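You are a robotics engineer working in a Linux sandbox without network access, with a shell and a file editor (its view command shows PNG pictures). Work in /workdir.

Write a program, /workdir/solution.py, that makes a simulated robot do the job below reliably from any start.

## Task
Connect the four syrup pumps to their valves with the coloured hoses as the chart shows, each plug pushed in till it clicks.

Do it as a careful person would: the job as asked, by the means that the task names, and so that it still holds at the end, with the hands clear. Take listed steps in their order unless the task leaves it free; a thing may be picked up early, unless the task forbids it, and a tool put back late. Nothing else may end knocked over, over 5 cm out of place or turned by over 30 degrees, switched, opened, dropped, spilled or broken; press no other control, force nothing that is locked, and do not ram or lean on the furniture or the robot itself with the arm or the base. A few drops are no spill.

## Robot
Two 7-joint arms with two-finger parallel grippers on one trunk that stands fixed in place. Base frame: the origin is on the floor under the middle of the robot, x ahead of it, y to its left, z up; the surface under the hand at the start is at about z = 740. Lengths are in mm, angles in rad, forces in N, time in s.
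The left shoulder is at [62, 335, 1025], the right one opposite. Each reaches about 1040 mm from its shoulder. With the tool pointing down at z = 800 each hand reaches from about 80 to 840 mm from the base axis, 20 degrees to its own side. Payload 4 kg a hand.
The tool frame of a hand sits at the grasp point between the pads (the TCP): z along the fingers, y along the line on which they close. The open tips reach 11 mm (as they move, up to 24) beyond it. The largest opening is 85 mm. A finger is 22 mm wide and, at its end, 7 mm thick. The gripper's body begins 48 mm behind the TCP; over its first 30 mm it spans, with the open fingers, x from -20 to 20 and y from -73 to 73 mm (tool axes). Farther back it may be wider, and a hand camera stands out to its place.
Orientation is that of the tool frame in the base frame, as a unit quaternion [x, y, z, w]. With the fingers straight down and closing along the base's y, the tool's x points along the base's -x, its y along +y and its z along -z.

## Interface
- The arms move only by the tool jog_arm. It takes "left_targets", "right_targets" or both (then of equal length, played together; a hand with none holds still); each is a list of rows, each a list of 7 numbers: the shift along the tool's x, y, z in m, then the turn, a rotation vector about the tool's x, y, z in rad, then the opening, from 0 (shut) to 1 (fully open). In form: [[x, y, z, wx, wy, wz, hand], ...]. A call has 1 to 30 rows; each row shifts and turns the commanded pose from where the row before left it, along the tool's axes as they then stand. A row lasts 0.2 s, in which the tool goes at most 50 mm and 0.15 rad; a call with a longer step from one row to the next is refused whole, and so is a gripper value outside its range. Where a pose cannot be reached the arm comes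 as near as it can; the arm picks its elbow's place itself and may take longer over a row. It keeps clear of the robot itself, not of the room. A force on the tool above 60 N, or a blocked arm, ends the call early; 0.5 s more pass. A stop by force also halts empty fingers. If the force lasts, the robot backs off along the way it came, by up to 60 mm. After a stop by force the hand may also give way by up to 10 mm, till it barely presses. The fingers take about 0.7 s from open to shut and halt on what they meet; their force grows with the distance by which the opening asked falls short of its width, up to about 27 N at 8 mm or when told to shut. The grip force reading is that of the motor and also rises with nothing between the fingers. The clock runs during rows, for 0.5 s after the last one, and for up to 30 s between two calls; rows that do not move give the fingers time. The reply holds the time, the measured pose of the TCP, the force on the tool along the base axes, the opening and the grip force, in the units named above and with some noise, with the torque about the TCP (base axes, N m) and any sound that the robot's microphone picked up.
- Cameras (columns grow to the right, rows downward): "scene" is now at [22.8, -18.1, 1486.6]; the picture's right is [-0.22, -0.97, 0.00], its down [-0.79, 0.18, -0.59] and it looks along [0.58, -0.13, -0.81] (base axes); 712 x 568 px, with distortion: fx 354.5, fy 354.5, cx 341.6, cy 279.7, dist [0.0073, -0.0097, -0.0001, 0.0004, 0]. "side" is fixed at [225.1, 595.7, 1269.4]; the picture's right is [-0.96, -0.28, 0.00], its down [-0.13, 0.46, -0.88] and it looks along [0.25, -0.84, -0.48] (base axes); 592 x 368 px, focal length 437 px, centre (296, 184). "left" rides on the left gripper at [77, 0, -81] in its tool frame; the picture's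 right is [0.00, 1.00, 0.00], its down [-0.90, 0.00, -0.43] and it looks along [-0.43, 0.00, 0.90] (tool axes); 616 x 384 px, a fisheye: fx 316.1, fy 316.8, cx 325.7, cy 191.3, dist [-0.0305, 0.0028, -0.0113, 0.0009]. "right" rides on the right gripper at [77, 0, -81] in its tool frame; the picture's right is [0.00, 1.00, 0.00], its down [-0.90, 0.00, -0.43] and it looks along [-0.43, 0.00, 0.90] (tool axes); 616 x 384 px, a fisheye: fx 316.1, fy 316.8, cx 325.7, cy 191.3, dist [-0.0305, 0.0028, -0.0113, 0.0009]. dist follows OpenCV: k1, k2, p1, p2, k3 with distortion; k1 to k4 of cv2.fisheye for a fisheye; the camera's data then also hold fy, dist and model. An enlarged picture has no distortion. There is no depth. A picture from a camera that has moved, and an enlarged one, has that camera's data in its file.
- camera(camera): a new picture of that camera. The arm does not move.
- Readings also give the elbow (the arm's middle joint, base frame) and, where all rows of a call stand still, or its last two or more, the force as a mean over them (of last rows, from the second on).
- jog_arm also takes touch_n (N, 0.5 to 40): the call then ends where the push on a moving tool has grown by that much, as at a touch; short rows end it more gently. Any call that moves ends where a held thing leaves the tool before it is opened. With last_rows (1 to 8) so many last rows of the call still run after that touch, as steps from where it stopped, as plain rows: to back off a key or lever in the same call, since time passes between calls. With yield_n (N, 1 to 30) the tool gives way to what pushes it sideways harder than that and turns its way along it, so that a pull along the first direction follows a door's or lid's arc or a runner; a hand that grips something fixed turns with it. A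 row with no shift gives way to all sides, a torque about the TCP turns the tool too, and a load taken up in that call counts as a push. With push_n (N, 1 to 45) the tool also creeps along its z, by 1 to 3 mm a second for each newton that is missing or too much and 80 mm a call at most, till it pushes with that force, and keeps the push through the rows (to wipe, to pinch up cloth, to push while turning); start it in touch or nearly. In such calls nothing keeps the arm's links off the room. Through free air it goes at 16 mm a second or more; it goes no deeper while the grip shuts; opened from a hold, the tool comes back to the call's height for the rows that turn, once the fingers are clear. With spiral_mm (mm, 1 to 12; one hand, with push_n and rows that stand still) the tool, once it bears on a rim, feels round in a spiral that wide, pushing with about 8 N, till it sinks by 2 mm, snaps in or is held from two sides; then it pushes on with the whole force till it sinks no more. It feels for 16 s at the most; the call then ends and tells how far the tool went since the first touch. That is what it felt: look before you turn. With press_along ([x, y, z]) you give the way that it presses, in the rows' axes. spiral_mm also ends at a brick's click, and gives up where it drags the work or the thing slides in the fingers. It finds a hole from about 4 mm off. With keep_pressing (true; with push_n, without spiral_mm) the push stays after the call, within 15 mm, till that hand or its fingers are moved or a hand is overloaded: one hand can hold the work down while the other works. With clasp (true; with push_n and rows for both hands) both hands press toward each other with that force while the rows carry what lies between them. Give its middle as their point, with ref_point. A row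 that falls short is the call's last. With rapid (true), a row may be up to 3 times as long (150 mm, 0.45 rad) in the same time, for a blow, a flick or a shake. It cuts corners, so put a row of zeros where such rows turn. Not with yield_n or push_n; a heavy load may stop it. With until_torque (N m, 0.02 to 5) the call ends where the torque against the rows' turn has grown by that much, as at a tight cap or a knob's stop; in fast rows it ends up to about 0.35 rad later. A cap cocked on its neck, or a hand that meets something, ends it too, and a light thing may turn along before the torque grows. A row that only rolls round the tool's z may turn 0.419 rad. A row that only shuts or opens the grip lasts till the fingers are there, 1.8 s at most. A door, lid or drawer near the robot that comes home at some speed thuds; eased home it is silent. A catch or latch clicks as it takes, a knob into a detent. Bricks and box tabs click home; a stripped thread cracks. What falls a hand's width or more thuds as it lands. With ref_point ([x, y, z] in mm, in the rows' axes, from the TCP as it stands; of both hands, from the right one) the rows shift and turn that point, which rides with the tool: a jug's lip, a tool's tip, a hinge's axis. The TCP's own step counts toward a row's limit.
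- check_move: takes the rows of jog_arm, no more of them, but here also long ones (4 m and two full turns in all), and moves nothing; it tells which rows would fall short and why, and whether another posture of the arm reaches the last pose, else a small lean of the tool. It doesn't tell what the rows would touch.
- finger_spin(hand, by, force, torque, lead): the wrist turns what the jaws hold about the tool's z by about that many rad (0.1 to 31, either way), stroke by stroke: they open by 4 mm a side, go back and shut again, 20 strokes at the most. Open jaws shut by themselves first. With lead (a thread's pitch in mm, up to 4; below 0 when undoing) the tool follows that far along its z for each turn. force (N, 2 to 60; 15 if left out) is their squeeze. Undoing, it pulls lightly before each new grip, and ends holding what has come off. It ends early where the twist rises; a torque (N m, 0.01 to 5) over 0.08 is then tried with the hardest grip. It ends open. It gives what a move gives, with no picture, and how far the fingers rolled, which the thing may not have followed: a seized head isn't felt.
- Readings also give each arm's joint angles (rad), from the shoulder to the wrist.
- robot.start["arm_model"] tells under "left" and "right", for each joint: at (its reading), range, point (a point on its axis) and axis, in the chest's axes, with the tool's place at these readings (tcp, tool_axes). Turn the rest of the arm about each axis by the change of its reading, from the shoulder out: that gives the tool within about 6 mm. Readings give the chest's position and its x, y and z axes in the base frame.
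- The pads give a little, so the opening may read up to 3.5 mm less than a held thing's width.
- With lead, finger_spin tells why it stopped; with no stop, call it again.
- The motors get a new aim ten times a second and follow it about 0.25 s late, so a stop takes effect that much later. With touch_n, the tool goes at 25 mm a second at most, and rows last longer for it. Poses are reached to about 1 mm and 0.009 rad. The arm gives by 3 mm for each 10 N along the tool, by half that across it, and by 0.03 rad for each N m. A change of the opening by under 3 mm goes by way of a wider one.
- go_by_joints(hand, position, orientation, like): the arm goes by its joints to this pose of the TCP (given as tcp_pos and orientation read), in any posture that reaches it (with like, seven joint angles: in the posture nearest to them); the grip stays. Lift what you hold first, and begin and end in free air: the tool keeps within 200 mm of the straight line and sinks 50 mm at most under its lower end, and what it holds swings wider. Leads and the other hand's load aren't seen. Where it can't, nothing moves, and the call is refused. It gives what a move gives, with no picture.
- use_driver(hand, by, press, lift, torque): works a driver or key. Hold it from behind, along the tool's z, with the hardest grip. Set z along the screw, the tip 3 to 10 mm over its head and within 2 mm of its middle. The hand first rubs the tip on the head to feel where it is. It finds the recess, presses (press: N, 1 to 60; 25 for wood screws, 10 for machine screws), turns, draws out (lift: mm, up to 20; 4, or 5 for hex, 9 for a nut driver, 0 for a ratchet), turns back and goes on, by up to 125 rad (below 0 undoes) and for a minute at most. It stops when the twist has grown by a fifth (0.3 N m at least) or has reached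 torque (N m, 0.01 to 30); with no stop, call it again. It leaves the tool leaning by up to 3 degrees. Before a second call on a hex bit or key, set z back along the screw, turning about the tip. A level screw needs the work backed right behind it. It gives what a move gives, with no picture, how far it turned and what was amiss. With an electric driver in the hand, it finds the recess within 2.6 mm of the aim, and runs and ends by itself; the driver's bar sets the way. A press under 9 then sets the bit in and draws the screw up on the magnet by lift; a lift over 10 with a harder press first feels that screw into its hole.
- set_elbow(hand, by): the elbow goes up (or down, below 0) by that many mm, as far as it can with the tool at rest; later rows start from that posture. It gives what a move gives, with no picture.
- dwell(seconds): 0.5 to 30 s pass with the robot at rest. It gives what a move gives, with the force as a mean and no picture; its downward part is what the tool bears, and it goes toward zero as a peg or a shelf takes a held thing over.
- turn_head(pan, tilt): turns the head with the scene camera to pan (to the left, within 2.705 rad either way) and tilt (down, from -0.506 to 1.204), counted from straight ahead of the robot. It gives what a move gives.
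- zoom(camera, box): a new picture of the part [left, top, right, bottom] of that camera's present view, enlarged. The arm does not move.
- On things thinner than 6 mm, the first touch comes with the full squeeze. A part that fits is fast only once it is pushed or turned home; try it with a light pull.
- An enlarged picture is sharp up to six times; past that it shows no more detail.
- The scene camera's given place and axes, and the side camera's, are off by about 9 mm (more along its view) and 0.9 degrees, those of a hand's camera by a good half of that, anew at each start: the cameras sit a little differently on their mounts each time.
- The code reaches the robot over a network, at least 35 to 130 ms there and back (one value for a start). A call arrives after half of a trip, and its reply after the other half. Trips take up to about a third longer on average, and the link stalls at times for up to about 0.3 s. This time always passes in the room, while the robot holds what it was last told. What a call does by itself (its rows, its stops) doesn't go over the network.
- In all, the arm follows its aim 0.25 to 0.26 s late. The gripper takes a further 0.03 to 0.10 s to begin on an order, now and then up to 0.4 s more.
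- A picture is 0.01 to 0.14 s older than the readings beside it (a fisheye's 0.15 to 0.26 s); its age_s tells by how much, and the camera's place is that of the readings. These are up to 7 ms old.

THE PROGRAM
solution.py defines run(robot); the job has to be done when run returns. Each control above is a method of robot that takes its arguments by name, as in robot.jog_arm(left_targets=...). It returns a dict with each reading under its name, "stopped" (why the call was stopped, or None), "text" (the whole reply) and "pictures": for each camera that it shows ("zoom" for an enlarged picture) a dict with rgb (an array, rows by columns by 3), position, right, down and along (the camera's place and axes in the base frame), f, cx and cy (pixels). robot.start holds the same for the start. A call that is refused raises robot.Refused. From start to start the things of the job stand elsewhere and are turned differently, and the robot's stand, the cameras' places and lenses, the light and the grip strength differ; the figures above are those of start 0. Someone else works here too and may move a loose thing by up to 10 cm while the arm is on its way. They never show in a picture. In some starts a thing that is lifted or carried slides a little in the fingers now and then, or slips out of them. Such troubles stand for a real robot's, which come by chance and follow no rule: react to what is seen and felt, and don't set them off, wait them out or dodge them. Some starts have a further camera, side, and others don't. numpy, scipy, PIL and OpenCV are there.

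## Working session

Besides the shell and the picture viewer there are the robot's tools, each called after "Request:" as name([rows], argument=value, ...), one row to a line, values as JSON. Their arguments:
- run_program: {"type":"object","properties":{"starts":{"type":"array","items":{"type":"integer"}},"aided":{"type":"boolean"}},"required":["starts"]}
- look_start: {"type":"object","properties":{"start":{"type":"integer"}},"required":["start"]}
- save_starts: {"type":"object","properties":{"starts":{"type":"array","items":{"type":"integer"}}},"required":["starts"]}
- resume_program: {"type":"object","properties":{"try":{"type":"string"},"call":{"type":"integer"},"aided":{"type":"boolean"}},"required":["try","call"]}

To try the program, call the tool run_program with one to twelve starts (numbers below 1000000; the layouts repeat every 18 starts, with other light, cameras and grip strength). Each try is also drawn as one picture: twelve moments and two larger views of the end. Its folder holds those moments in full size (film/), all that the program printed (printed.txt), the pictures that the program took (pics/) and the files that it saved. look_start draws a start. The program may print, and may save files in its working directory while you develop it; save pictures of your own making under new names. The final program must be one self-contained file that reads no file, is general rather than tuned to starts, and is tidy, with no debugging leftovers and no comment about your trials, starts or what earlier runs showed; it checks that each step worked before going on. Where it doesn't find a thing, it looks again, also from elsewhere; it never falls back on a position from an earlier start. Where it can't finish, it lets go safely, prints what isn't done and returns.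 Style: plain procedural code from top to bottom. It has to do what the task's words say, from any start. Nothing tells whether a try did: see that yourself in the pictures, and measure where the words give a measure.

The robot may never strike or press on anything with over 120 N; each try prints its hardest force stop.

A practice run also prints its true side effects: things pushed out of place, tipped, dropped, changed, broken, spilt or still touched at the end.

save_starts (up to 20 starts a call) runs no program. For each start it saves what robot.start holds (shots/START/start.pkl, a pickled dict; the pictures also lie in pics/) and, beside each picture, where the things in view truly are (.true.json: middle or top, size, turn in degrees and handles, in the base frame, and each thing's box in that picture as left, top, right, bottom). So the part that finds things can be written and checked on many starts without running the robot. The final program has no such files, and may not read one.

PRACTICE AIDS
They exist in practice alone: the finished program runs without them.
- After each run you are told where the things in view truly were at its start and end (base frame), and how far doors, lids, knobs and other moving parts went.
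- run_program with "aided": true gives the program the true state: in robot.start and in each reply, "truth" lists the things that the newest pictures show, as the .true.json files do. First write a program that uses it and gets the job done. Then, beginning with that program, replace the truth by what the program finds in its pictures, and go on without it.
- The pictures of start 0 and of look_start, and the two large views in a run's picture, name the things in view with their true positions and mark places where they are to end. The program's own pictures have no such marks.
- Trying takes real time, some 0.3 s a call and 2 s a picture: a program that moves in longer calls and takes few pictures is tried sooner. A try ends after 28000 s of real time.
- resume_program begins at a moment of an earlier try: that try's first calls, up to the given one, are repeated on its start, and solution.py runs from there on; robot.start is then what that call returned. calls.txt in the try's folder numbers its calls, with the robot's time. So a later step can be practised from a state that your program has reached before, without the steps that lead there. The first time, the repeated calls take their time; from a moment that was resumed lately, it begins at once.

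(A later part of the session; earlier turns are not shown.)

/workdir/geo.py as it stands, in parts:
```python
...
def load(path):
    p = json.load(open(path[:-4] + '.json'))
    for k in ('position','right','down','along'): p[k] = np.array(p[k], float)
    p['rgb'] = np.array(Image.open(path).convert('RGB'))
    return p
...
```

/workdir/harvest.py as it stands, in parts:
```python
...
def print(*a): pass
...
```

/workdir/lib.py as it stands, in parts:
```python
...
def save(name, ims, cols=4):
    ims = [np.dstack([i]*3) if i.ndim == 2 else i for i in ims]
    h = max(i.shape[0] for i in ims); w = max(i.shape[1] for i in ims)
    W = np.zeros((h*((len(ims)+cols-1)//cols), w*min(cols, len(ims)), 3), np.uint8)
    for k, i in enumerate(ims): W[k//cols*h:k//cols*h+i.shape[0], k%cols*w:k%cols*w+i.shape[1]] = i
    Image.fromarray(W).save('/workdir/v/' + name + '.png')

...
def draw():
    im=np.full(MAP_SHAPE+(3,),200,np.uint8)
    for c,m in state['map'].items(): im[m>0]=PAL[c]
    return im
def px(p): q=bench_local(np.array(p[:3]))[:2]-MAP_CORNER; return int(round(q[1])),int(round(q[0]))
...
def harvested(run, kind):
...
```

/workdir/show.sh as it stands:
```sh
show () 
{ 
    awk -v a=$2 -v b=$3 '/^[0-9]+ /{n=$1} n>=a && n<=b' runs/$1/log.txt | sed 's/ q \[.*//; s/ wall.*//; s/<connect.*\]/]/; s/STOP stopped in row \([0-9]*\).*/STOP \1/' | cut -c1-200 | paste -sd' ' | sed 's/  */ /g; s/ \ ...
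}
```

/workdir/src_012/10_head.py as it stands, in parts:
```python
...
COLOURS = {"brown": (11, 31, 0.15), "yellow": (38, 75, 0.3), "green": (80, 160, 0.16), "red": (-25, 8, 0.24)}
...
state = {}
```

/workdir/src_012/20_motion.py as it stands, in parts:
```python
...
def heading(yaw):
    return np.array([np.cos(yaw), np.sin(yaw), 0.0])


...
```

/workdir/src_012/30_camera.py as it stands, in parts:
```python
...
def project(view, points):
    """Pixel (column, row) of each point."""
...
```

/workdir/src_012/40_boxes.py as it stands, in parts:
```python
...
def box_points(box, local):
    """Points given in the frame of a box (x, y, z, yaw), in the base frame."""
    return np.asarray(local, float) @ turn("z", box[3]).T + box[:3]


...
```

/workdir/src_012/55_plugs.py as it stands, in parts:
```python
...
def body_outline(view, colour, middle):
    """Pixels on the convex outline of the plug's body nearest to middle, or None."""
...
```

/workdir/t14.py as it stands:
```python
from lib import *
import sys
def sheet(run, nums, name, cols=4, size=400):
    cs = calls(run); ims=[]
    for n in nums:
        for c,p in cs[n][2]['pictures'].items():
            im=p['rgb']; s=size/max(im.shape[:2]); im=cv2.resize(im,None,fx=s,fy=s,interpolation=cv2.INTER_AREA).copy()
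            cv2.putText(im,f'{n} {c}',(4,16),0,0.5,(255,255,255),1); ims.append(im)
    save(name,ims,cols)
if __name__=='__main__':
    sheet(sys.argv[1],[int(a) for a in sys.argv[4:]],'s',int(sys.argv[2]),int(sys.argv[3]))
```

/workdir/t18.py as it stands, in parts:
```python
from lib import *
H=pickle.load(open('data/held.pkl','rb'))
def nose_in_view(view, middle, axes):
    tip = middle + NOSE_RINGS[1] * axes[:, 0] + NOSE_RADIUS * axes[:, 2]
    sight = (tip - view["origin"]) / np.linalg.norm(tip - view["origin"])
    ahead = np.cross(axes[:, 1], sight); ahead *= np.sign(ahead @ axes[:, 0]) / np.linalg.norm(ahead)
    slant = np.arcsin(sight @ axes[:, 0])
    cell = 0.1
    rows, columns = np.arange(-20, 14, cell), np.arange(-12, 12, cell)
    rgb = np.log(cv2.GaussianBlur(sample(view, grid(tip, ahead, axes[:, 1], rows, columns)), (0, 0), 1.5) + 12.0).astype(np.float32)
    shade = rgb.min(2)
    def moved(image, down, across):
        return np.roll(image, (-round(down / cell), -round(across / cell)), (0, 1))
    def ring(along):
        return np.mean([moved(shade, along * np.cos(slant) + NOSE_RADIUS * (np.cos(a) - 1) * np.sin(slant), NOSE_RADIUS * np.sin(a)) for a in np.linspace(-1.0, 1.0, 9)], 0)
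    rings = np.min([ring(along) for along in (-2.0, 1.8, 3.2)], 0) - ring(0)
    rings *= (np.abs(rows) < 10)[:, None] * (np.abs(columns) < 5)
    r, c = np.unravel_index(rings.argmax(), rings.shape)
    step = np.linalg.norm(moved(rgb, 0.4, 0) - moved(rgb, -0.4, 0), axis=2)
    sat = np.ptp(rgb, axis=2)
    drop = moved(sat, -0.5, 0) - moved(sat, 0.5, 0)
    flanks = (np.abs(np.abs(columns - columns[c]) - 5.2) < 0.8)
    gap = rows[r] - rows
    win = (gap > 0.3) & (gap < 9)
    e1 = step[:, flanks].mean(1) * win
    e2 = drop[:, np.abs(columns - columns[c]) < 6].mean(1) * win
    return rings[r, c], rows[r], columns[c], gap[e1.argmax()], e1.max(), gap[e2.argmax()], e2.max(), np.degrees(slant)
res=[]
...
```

```bash
cd /workdir; cat > t19.py <<'E'
from lib import *
H=pickle.load(open('data/held.pkl','rb'))
src=open('t18.py').read().split('res=[]')[0].split('H=pickle.load')[1].split('\n',1)[1]
src=src.replace("    return rings[r, c]","""    e=e2.argmax(); out=[]
    for img in (sat, rgb.max(2)):
        prof=img[max(e-70,0):e-25].mean(0); g=np.gradient(ndimage.gaussian_filter1d(prof,1.5))
        def pk(y,w):
            k=(y*w).argmax(); return columns[k]+cell*0.5*(y[k-1]-y[k+1])/(y[k-1]-2*y[k]+y[k+1])
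        out.append(pk(-g,np.abs(columns-columns[c]-9.6)<1.8)-pk(g,np.abs(columns-columns[c]+9.6)<1.8))
    D=np.linalg.norm(tip-view['origin'])
    return out[0],out[1],D,rings[r, c]""")
exec(src)
res=np.array([nose_in_view(dict(d['view'],rgb=cv2.imdecode(d['view']['rgb'],1)),d['middle'],d['axes']) for d in H])
last={};line=''
for d,r in zip(H,res):
    key=(d['run'],d['hand'])
    if 'line_up' not in d['who']: last[key]=r; continue
    if key in last:
        a=last.pop(key); line+=f"{d['run'][9:]}:{d['n']} {d['hand'][0]} {d['colour'][:3]} {a[0]:.1f} {r[0]:.1f} | "
print(line, res[:,2].mean())
E
python3 t19.py
```

```text
0:52 l yel 18.7 18.8 | 0:60 r yel 19.2 18.7 | 0:94 l red 18.9 18.6 | 0:101 r red 19.2 18.8 | 0:136 l gre 18.8 18.8 | 0:143 r gre 19.3 18.9 | 0:197 l bro 18.3 18.9 | 0:205 r bro 18.4 18.3 | 1:51 l red 18.8 19.1 | 1:58 r red 18.8 20.3 | 1:92 l yel 19.3 19.3 | 1:100 r yel 19.4 20.2 | 1:134 l bro 19.4 18.9 | 1:142 r bro 18.7 19.4 | 1:176 l gre 18.8 19.0 | 1:183 r gre 19.4 19.6 | 2:52 l red 19.0 18.9 | 2:60 r red 19.0 18.8 | 2:115 l yel 18.9 19.2 | 2:122 r yel 18.9 18.7 | 2:176 l gre 18.8 19.6 | 2:313 l gre 18.7 18.8 | 2:320 r gre 18.3 19.3 | 3:51 l red 19.4 19.5 | 3:58 r red 18.6 19.7 | 3:110 l yel 19.4 19.3 | 3:117 r yel 18.6 18.6 | 3:151 l bro 18.9 19.1 | 3:158 r bro 19.7 19.6 | 3:213 l gre 19.3 19.2 | 3:220 r gre 19.1 19.0 | 4:51 l red 18.7 19.2 | 4:58 r red 19.9 19.2 | 4:92 l bro 19.2 18.8 | 4:99 r bro 19.8 18.7 | 4:174 l yel 19.2 18.5 | 4:181 r yel 18.7 19.1 | 4:216 l gre 18.8 18.9 | 4:223 r gre 18.8 18.9 | 5:109 l red 18.7 18.3 | 5:118 r red 19.3 18.5 | 5:152 l bro 18.6 18.7 | 5:159 r bro 18.9 20.7 | 5:215 l gre 18.6 18.7 | 5:222 r gre 18.8 19.0 | 5:256 l yel 18.5 19.0 | 5:263 r yel 19.3 18.9 | 7:52 l red 19.9 19.6 | 7:60 r red 18.9 19.0 | 7:114 l gre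 19.5 19.7 | 7:124 r gre 19.4 19.0 | 7:198 l yel 19.1 19.7 | 7:207 r yel 18.9 19.3 | 7:241 l bro 19.5 19.6 | 7:249 r bro 19.1 18.8 | 8:72 l bro 19.5 19.0 | 8:79 r bro 18.9 19.2 | 8:114 l yel 18.6 19.1 | 8:121 r yel 19.3 19.3 | 8:157 l red 19.3 19.2 | 8:166 r red 19.2 19.3 | 8:202 l gre 19.6 18.9 | 8:210 r gre 20.0 19.3 | 9:71 l bro 18.6 18.8 | 9:78 r bro 18.8 19.2 | 9:112 l yel 19.0 18.9 | 9:119 r yel 19.9 19.1 | 10:51 l red 18.5 19.0 | 10:58 r red 19.1 18.8 | 10:92 l yel 19.0 19.1 | 10:100 r yel 18.6 18.8 | 10:134 l bro 18.9 18.7 | 10:141 r bro 19.0 18.3 | 10:175 l gre 18.4 18.9 | 10:183 r gre 18.7 18.5 | 11:51 l bro 19.0 19.1 | 11:60 r bro 18.8 18.7 | 11:96 l red 18.9 19.9 | 11:104 r red 18.8 18.8 | 11:159 l yel 19.3 19.2 | 11:166 r yel 18.8 19.1 | 11:201 l gre 19.4 19.5 | 11:208 r gre 20.0 19.0 |  147.08520449920306
```

```bash
cd /workdir; cat > summ.py <<'E'
import sys,re
for d in sys.argv[1:]:
    out=d.split('_')[-1]+':'; n=0
    for l in open(d+'/log.txt'):
        m=re.match(r'(\d+) (\w+) \[(.*?)\]',l)
        if m:
            n=int(m[1])
            if 'spiral_mm' in l: out+=' ~'
            continue
        if l.startswith('>> choices'): out+=f' |{n}'
        elif l.startswith('>> shift'): w=l.split(); out+=f' SHIFT({w[2][0]}{w[3][:3]}{" none" if "None" in l else ""})'
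        elif l.startswith('>> take'): w=l.split(); out+=f' {w[2][0]}{w[3][:3]}:{w[4]}'
        elif l.startswith('>> line up'): out+=' L'
        elif l.startswith('>> pull'): out+='+' if 'True' in l else '-'
        elif l.startswith('>> !'): out+=' '+l[3:].strip()
        elif 'HEARD' in l and 'snap' not in l: out+=f' <{l.split(None,1)[1].strip()} {n}>'
    print(out)
E
python3 summ.py runs/012_start{0,1,4,5,7,8,10,11}; grep -h '>> push' runs/012_start7/log.txt | tail -3; tail -n 3 runs/012_start1/log.txt
```

```text
start0: |30 lyel:0.0 ryel:0.0 L ~+ L+ |72 lred:0.9 rred:0.0 L+ L+ |114 lgre:0.0 rgre:0.0 L+ L+ |155 SHIFT(rbro) rbro:1.6 |175 lbro:0.0 rbro:0.0 L+ L+
start1: |29 lred:0.0 rred:0.0 L+ L+ |70 lyel:0.0 ryel:0.65 L+ L+ |112 lbro:0.0 rbro:0.0 L+ L+ |154 lgre:0.0 rgre:0.0 L+ L+
start4: |29 lred:0.3 rred:0.3 L+ L+ |70 lbro:0.3 rbro:0.3 L+ L ~+ |112 SHIFT(lyel) lyel:1.6 |132 SHIFT(ryel) ryel:1.25 |152 lyel:0.3 ryel:0.3 L+ L+ |194 lgre:0.3 rgre:0.3 L+ L+
start5: |29 SHIFT(ryel) ryel:3.5 |48 SHIFT(lgre) lgre:1.25 |68 SHIFT(lred) lred:6.22 |87 lred:0.3 rred:0.3 L ~+ L+ |130 lbro:0.3 rbro:0.8 L+ L ~+ |173 SHIFT(ryel) ryel:1.3 |193 lgre:0.3 rgre:0.3 L+ L+ |234 lyel:0.3 ryel:0.3 L+ L+
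start7: |30 lred:0.3 rred:0.3 L+ L+ |72 SHIFT(rgre) rgre:1.0 |92 lgre:0.3 rgre:0.55 L ~+ L+ |136 SHIFT(lyel) lyel:3.6 |156 SHIFT(ryel) ryel:2.5 |176 lyel:0.3 ryel:0.3 L ~+ L+ |219 lbro:0.3 rbro:0.3 L+ L+
start8: |30 SHIFT(lyel) lyel:1.25 |50 lbro:0.65 rbro:0.0 L+ L+ |92 lyel:0.0 ryel:0.0 L+ L+ |135 lred:0.0 rred:0.0 L ~+ L ~+ |180 lgre:0.0 rgre:0.0 L ~+ L ~+
start10: |29 lred:0.0 rred:0.0 L+ L+ |70 lyel:0.55 ryel:0.55 L+ L+ |112 lbro:0.0 rbro:0.0 L+ L+ |153 lgre:0.0 rgre:0.0 L+ L+
start11: |29 lbro:0.0 rbro:0.0 L+ L ~+ |74 lred:0.0 rred:0.55 L+ L+ |117 SHIFT(ryel) ryel:1.0 |137 lyel:0.0 ryel:0.0 L+ L+ |179 lgre:0.55 rgre:0.0 L+ L L+
>> push right brown [1.2 0.8 0.8]    [-8.3 -1.8  3. ]
>> push right brown [2.6 1.1 1.2]     [-11.3  -2.7   3.5]
>> push right brown [6.2 0.9 1.2]     snap [-9.9 -1.3  4.2]
194 zoom [look<survey] {'camera': 'left', 'box': [191, 0, 500, 239]} wall 687
195 zoom [look<survey] {'camera': 'right', 'box': [187, 0, 461, 240]} wall 689
>> {'brown': {'left', 'right'}, 'yellow': {'left', 'right'}, 'green': {'left', 'right'}, 'red': {'left', 'right'}}
```

```bash
cd /workdir; cat > t20.py <<'E'
from lib import *
import sys
ims=[]
for spec in sys.argv[2:]:
    run,ks=spec.split(':')
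    P=harvested(run,'plan')
    for k in ks.split(','):
        d=P[int(k)]; state.update(d['state']); im=draw()
        for c in COLOURS:
            for h,p in state['plugs'][c].items():
                cv2.arrowedLine(im,px(p),px(p[:3]+35*heading(p[3])),(0,0,255) if h=='left' else (255,0,255),2)
        for b in state['box'].values():
            cv2.line(im,px(box_points(b,[0,-115,0])),px(box_points(b,[0,115,0])),(0,0,0),3)
        im=im[30:430,60:900][::-1,::-1].copy(); cv2.putText(im,f"{run[4:]} n{d['n']}",(5,25),0,0.9,(0,0,0),2)
        ims.append(cv2.resize(im,None,fx=0.5,fy=0.5,interpolation=cv2.INTER_AREA))
save('s',ims,int(sys.argv[1]))
E
python3 t20.py 4 012_start0:0,1,2,3 012_start9:0,1,3,4 012_start7:0,1,2,3 012_start5:0,1,2,3 012_start11:0,1,2,3
```

```text
(no output)
```

View /workdir/v/s.png

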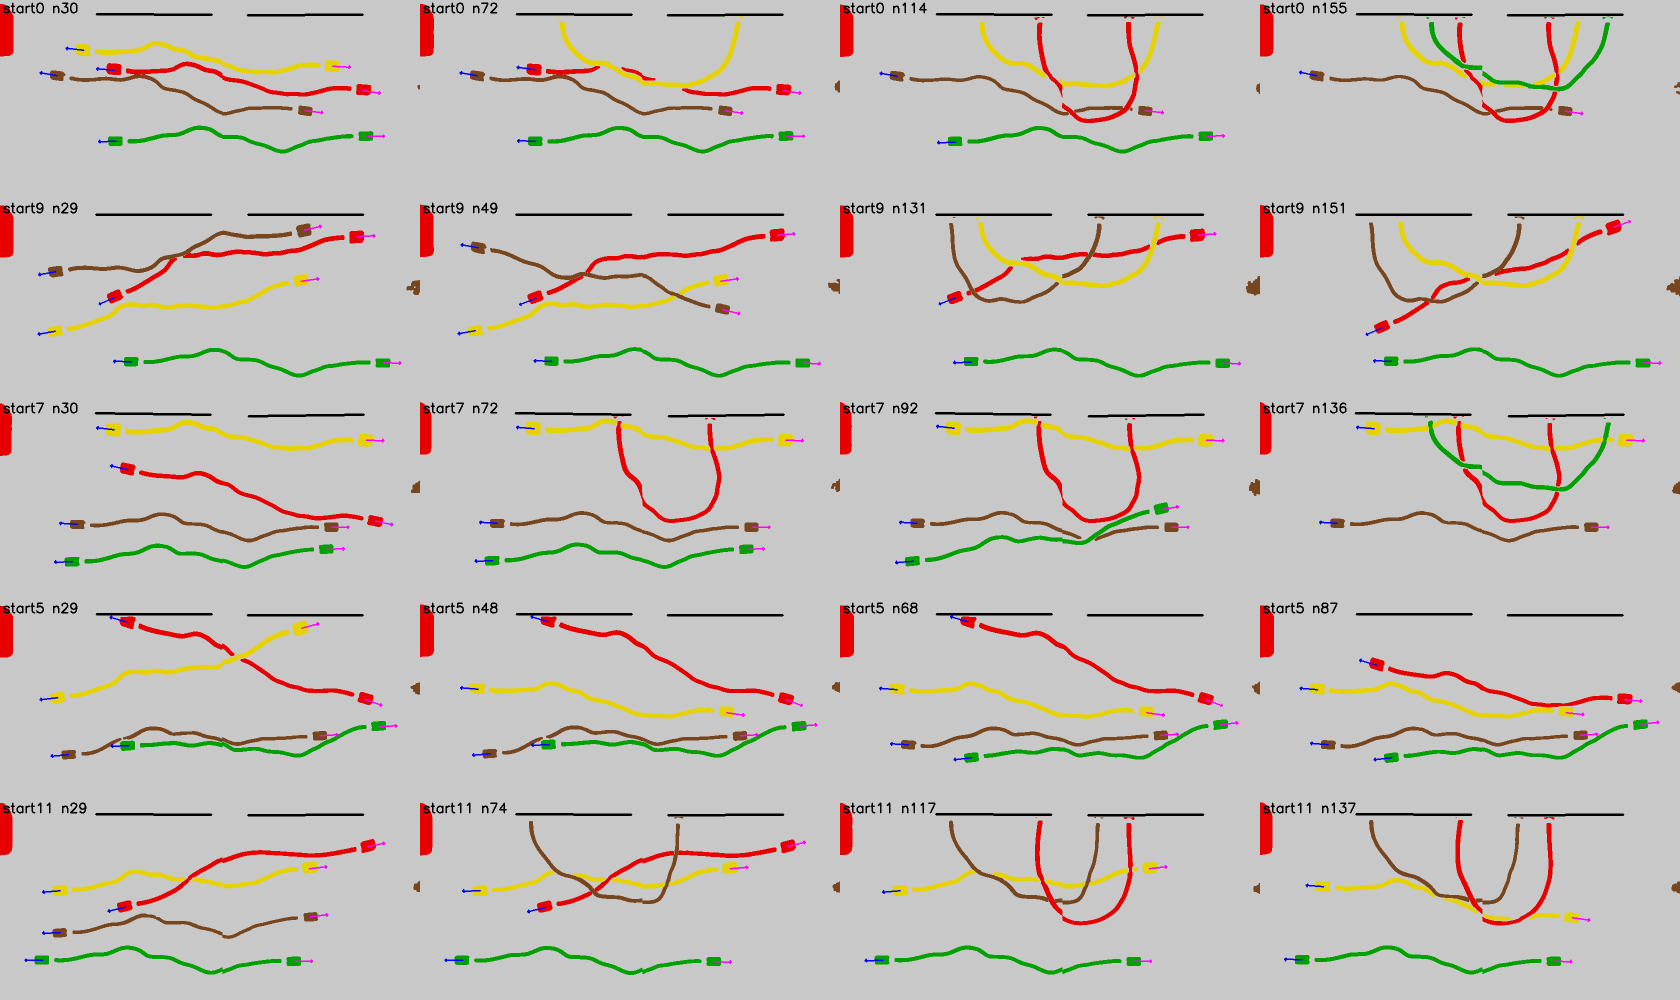

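```bash
cd /workdir; . ./show.sh; show 012_start9 152 155;  show 012_start2 210 212; show 012_start2 220 223; show 012_start2 267 270; cat > t21.py <<'E'
from lib import *
for d in harvested('012_start2','lying'):
    if d['n']>205 and d['n']<300 and d['middle'][1]<0:
        r=d['result']; print(d['n'],d['colour'],d['who'][18:30],d['middle'],np.degrees(np.arctan2(d['axes'][1,0],d['axes'][0,0])).round(), None if r is None else (r[0],np.degrees(np.arctan2(r[1][1,0],r[1][0,0])).round()))
E
python3 t21.py; python3 t20.py 2 012_start2:5,8; cp v/s.png v/s2.png;  python3 t14.py 012_start9 3 400 150 151 153
```

```text
152 jog_arm [move<hover<work_on] 254.3 r [617.5, -389.1, 900.1] ylr -70 9 -0 F [0.0, 0.9, 1.0] w 28.0 g 0.0
153 zoom [look<inspect_plug<hover<work_on] {'camera': 'right', 'box': [238, 25, 421, 196]}
154 jog_arm [move<survey] 259.6 l [452.2, 51.1, 1140.1] ylr 3 -0 -0 F [-0.6, -0.7, 0.2] w 28.1 g 0.1 259.6 r [450.5, -328.6, 1139.7] ylr -3 0 0 F [0.5, 0.5, -0.3] w 28.0 g 0.2
155 zoom [look<survey] {'camera': 'left', 'box': [192, 0, 501, 241]}
210 jog_arm [move<hover<work_on] 348.1 l [303.2, 167.9, 900.4] ylr 93 9 0 F [0.9, 0.4, 0.0] w 27.7 g 0.1 348.1 r [315.4, -331.2, 899.9] ylr -89 9 0 F [-0.2, 0.5, -0.5] w 28.0 g 0.1
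211 zoom [look<inspect_plug<hover<work_on] {'camera': 'left', 'box': [248, 48, 405, 185]}
212 zoom [look<inspect_plug<hover<work_on] {'camera': 'right', 'box': [249, 51, 407, 185]}
220 jog_arm [move<take] 361.4 r [314.8, -298.3, 900.2] ylr -87 9 -0 F [0.0, 0.5, 0.4] w 29.5 g 0.1
221 jog_arm [move<take] 363.0 r [314.8, -312.3, 821.6] ylr -87 9 -0 F [0.1, -0.3, 1.3] w 29.5 g 0.1
222 zoom [look<inspect_plug<take]}
223 jog_arm [let_go] 365.6 l [301.8, 162.9, 769.0] ylr 94 9 0 F [-0.1, -0.2, -0.3] w 27.5 g 0.1 365.6 r [315.0, -312.4, 821.9] ylr -87 9 -0 F [-0.3, -0.4, -0.6] w 39.6 g 0.0
267 jog_arm [move<hover<work_on] 443.2 l [663.1, 396.2, 902.1] ylr -177 9 0 F [0.3, 0.0, 0.0] w 27.9 g 0.1 443.2 r [388.3, 250.6, 899.7] ylr 171 9 -0 F [-0.3, -0.2, 0.2] w 33.5 g 0.1
268 zoom [look<inspect_plug<hover<work_on] {'camera': 'left', 'box': [249, 47, 405, 184]}
269 zoom [look<inspect_plug<hover<work_on] {'camera': 'right', 'box': [236, 42, 400, 193]}
270 jog_arm [move<survey] 450.8 l [351.5, 101.2, 1139.1] ylr 3 0 0 F [0.6, 0.4, 0.0] w 27.9 g 0.0 450.8 r [350.6, -278.8, 1137.4] ylr -3 0 0 F [0.1, 1.0, 0.2] w 33.5 g 0.1
212 green hover<work_o [ 318.11 -336.18  748.48] -88.0 (array([ 317.56, -332.32,  748.32]), np.float64(-87.0))
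222 green take<connect [ 318.1  -341.18  748.48] -88.0 None
231 green hover<work_o [ 316.1  -334.18  748.48] -90.0 (array([ 317.28, -332.54,  748.37]), np.float64(-87.0))
241 green take<connect [ 317.1  -340.17  748.48] -88.0 None
250 green hover<work_o [ 317.1  -337.17  748.48] -88.0 (array([ 316.57, -332.7 ,  748.38]), np.float64(-87.0))
260 green take<connect [ 316.1  -341.17  748.48] -88.0 None
275 green hover<work_o [ 317.1  -336.17  748.48] -88.0 (array([ 316.23, -333.15,  748.35]), np.float64(-87.0))
285 green take<connect [ 316.1  -340.17  748.48] -88.0 None
294 green hover<work_o [ 317.1  -336.17  748.48] -88.0 (array([ 316.28, -333.29,  748.37]), np.float64(-87.0))
```

View /workdir/v/s.png

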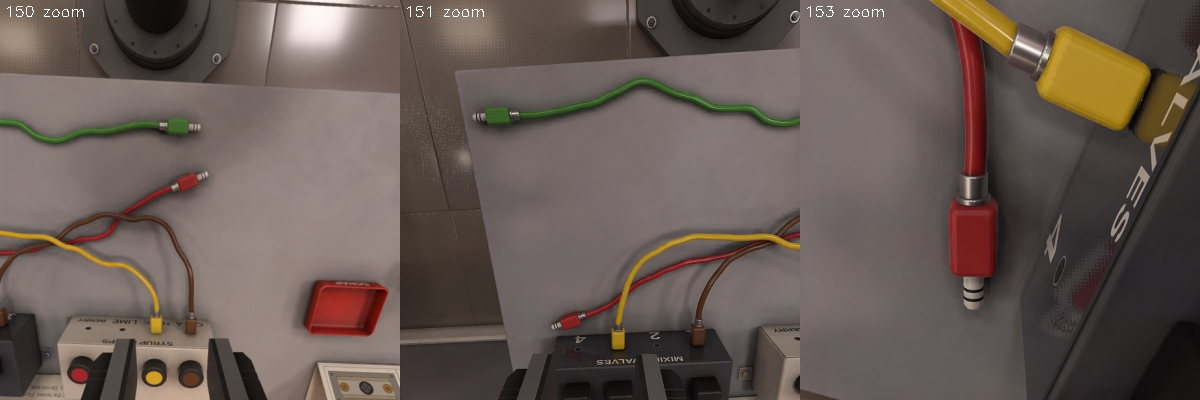

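View /workdir/v/s2.png

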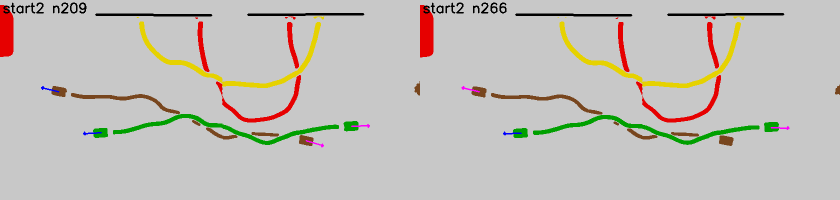

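```bash
cd /workdir; cat > t22.py <<'E'
from lib import *
L=[d for s in range(12) for d in harvested(f'012_start{s}','lying')]
print(len(L)); ims=[]; D={'h':[],'t':[]}
for d in L:
    r=d['result']
    if r is not None: D[d['who'][18]].append(d['axes'].T@(r[0]-d['middle']))
    if r is None or np.linalg.norm(r[0]-d['middle'])>6:
        print(d['run'],d['n'],d['colour'],d['who'][18:23],None if r is None else d['axes'].T@(r[0]-d['middle']))
        im=d['view']['rgb'].copy(); o=body_outline(d['view'],d['colour'],d['middle'])
        if o is not None: cv2.polylines(im,[o],True,(0,255,255),1)
        c=project(d['view'],d['middle']).astype(int); cv2.circle(im,tuple(c),3,(255,255,255),-1)
        im=np.pad(im,((150,150),(150,150),(0,0))); ims.append(im[c[1]+30:c[1]+270,c[0]+50:c[0]+250])
for k in D: print(k,np.mean(D[k],0),np.std(D[k],0))
save('s',ims[:24],8)
for d in L: d['view']['rgb']=cv2.imencode('.png',d['view']['rgb'])[1]
pickle.dump(L,open('data/lying.pkl','wb'))
E
python3 t22.py
```

```text
247
012_start0 181 brown take< None
012_start2 222 green take< None
012_start2 241 green take< None
012_start2 260 green take< None
012_start2 285 green take< None
012_start2 304 green take< None
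012_start3 234 brown hover None
012_start3 239 brown hover None
012_start3 244 brown hover None
012_start3 249 brown hover None
012_start3 254 brown hover None
012_start3 259 brown hover None
012_start3 264 brown hover None
012_start7 232 brown take< None
012_start11 35 brown take< None
h [-2.04 -0.24 -0.08] [1.11 0.8  0.1 ]
t [-3.18 -0.45 -0.35] [0.88 0.95 0.22]
```

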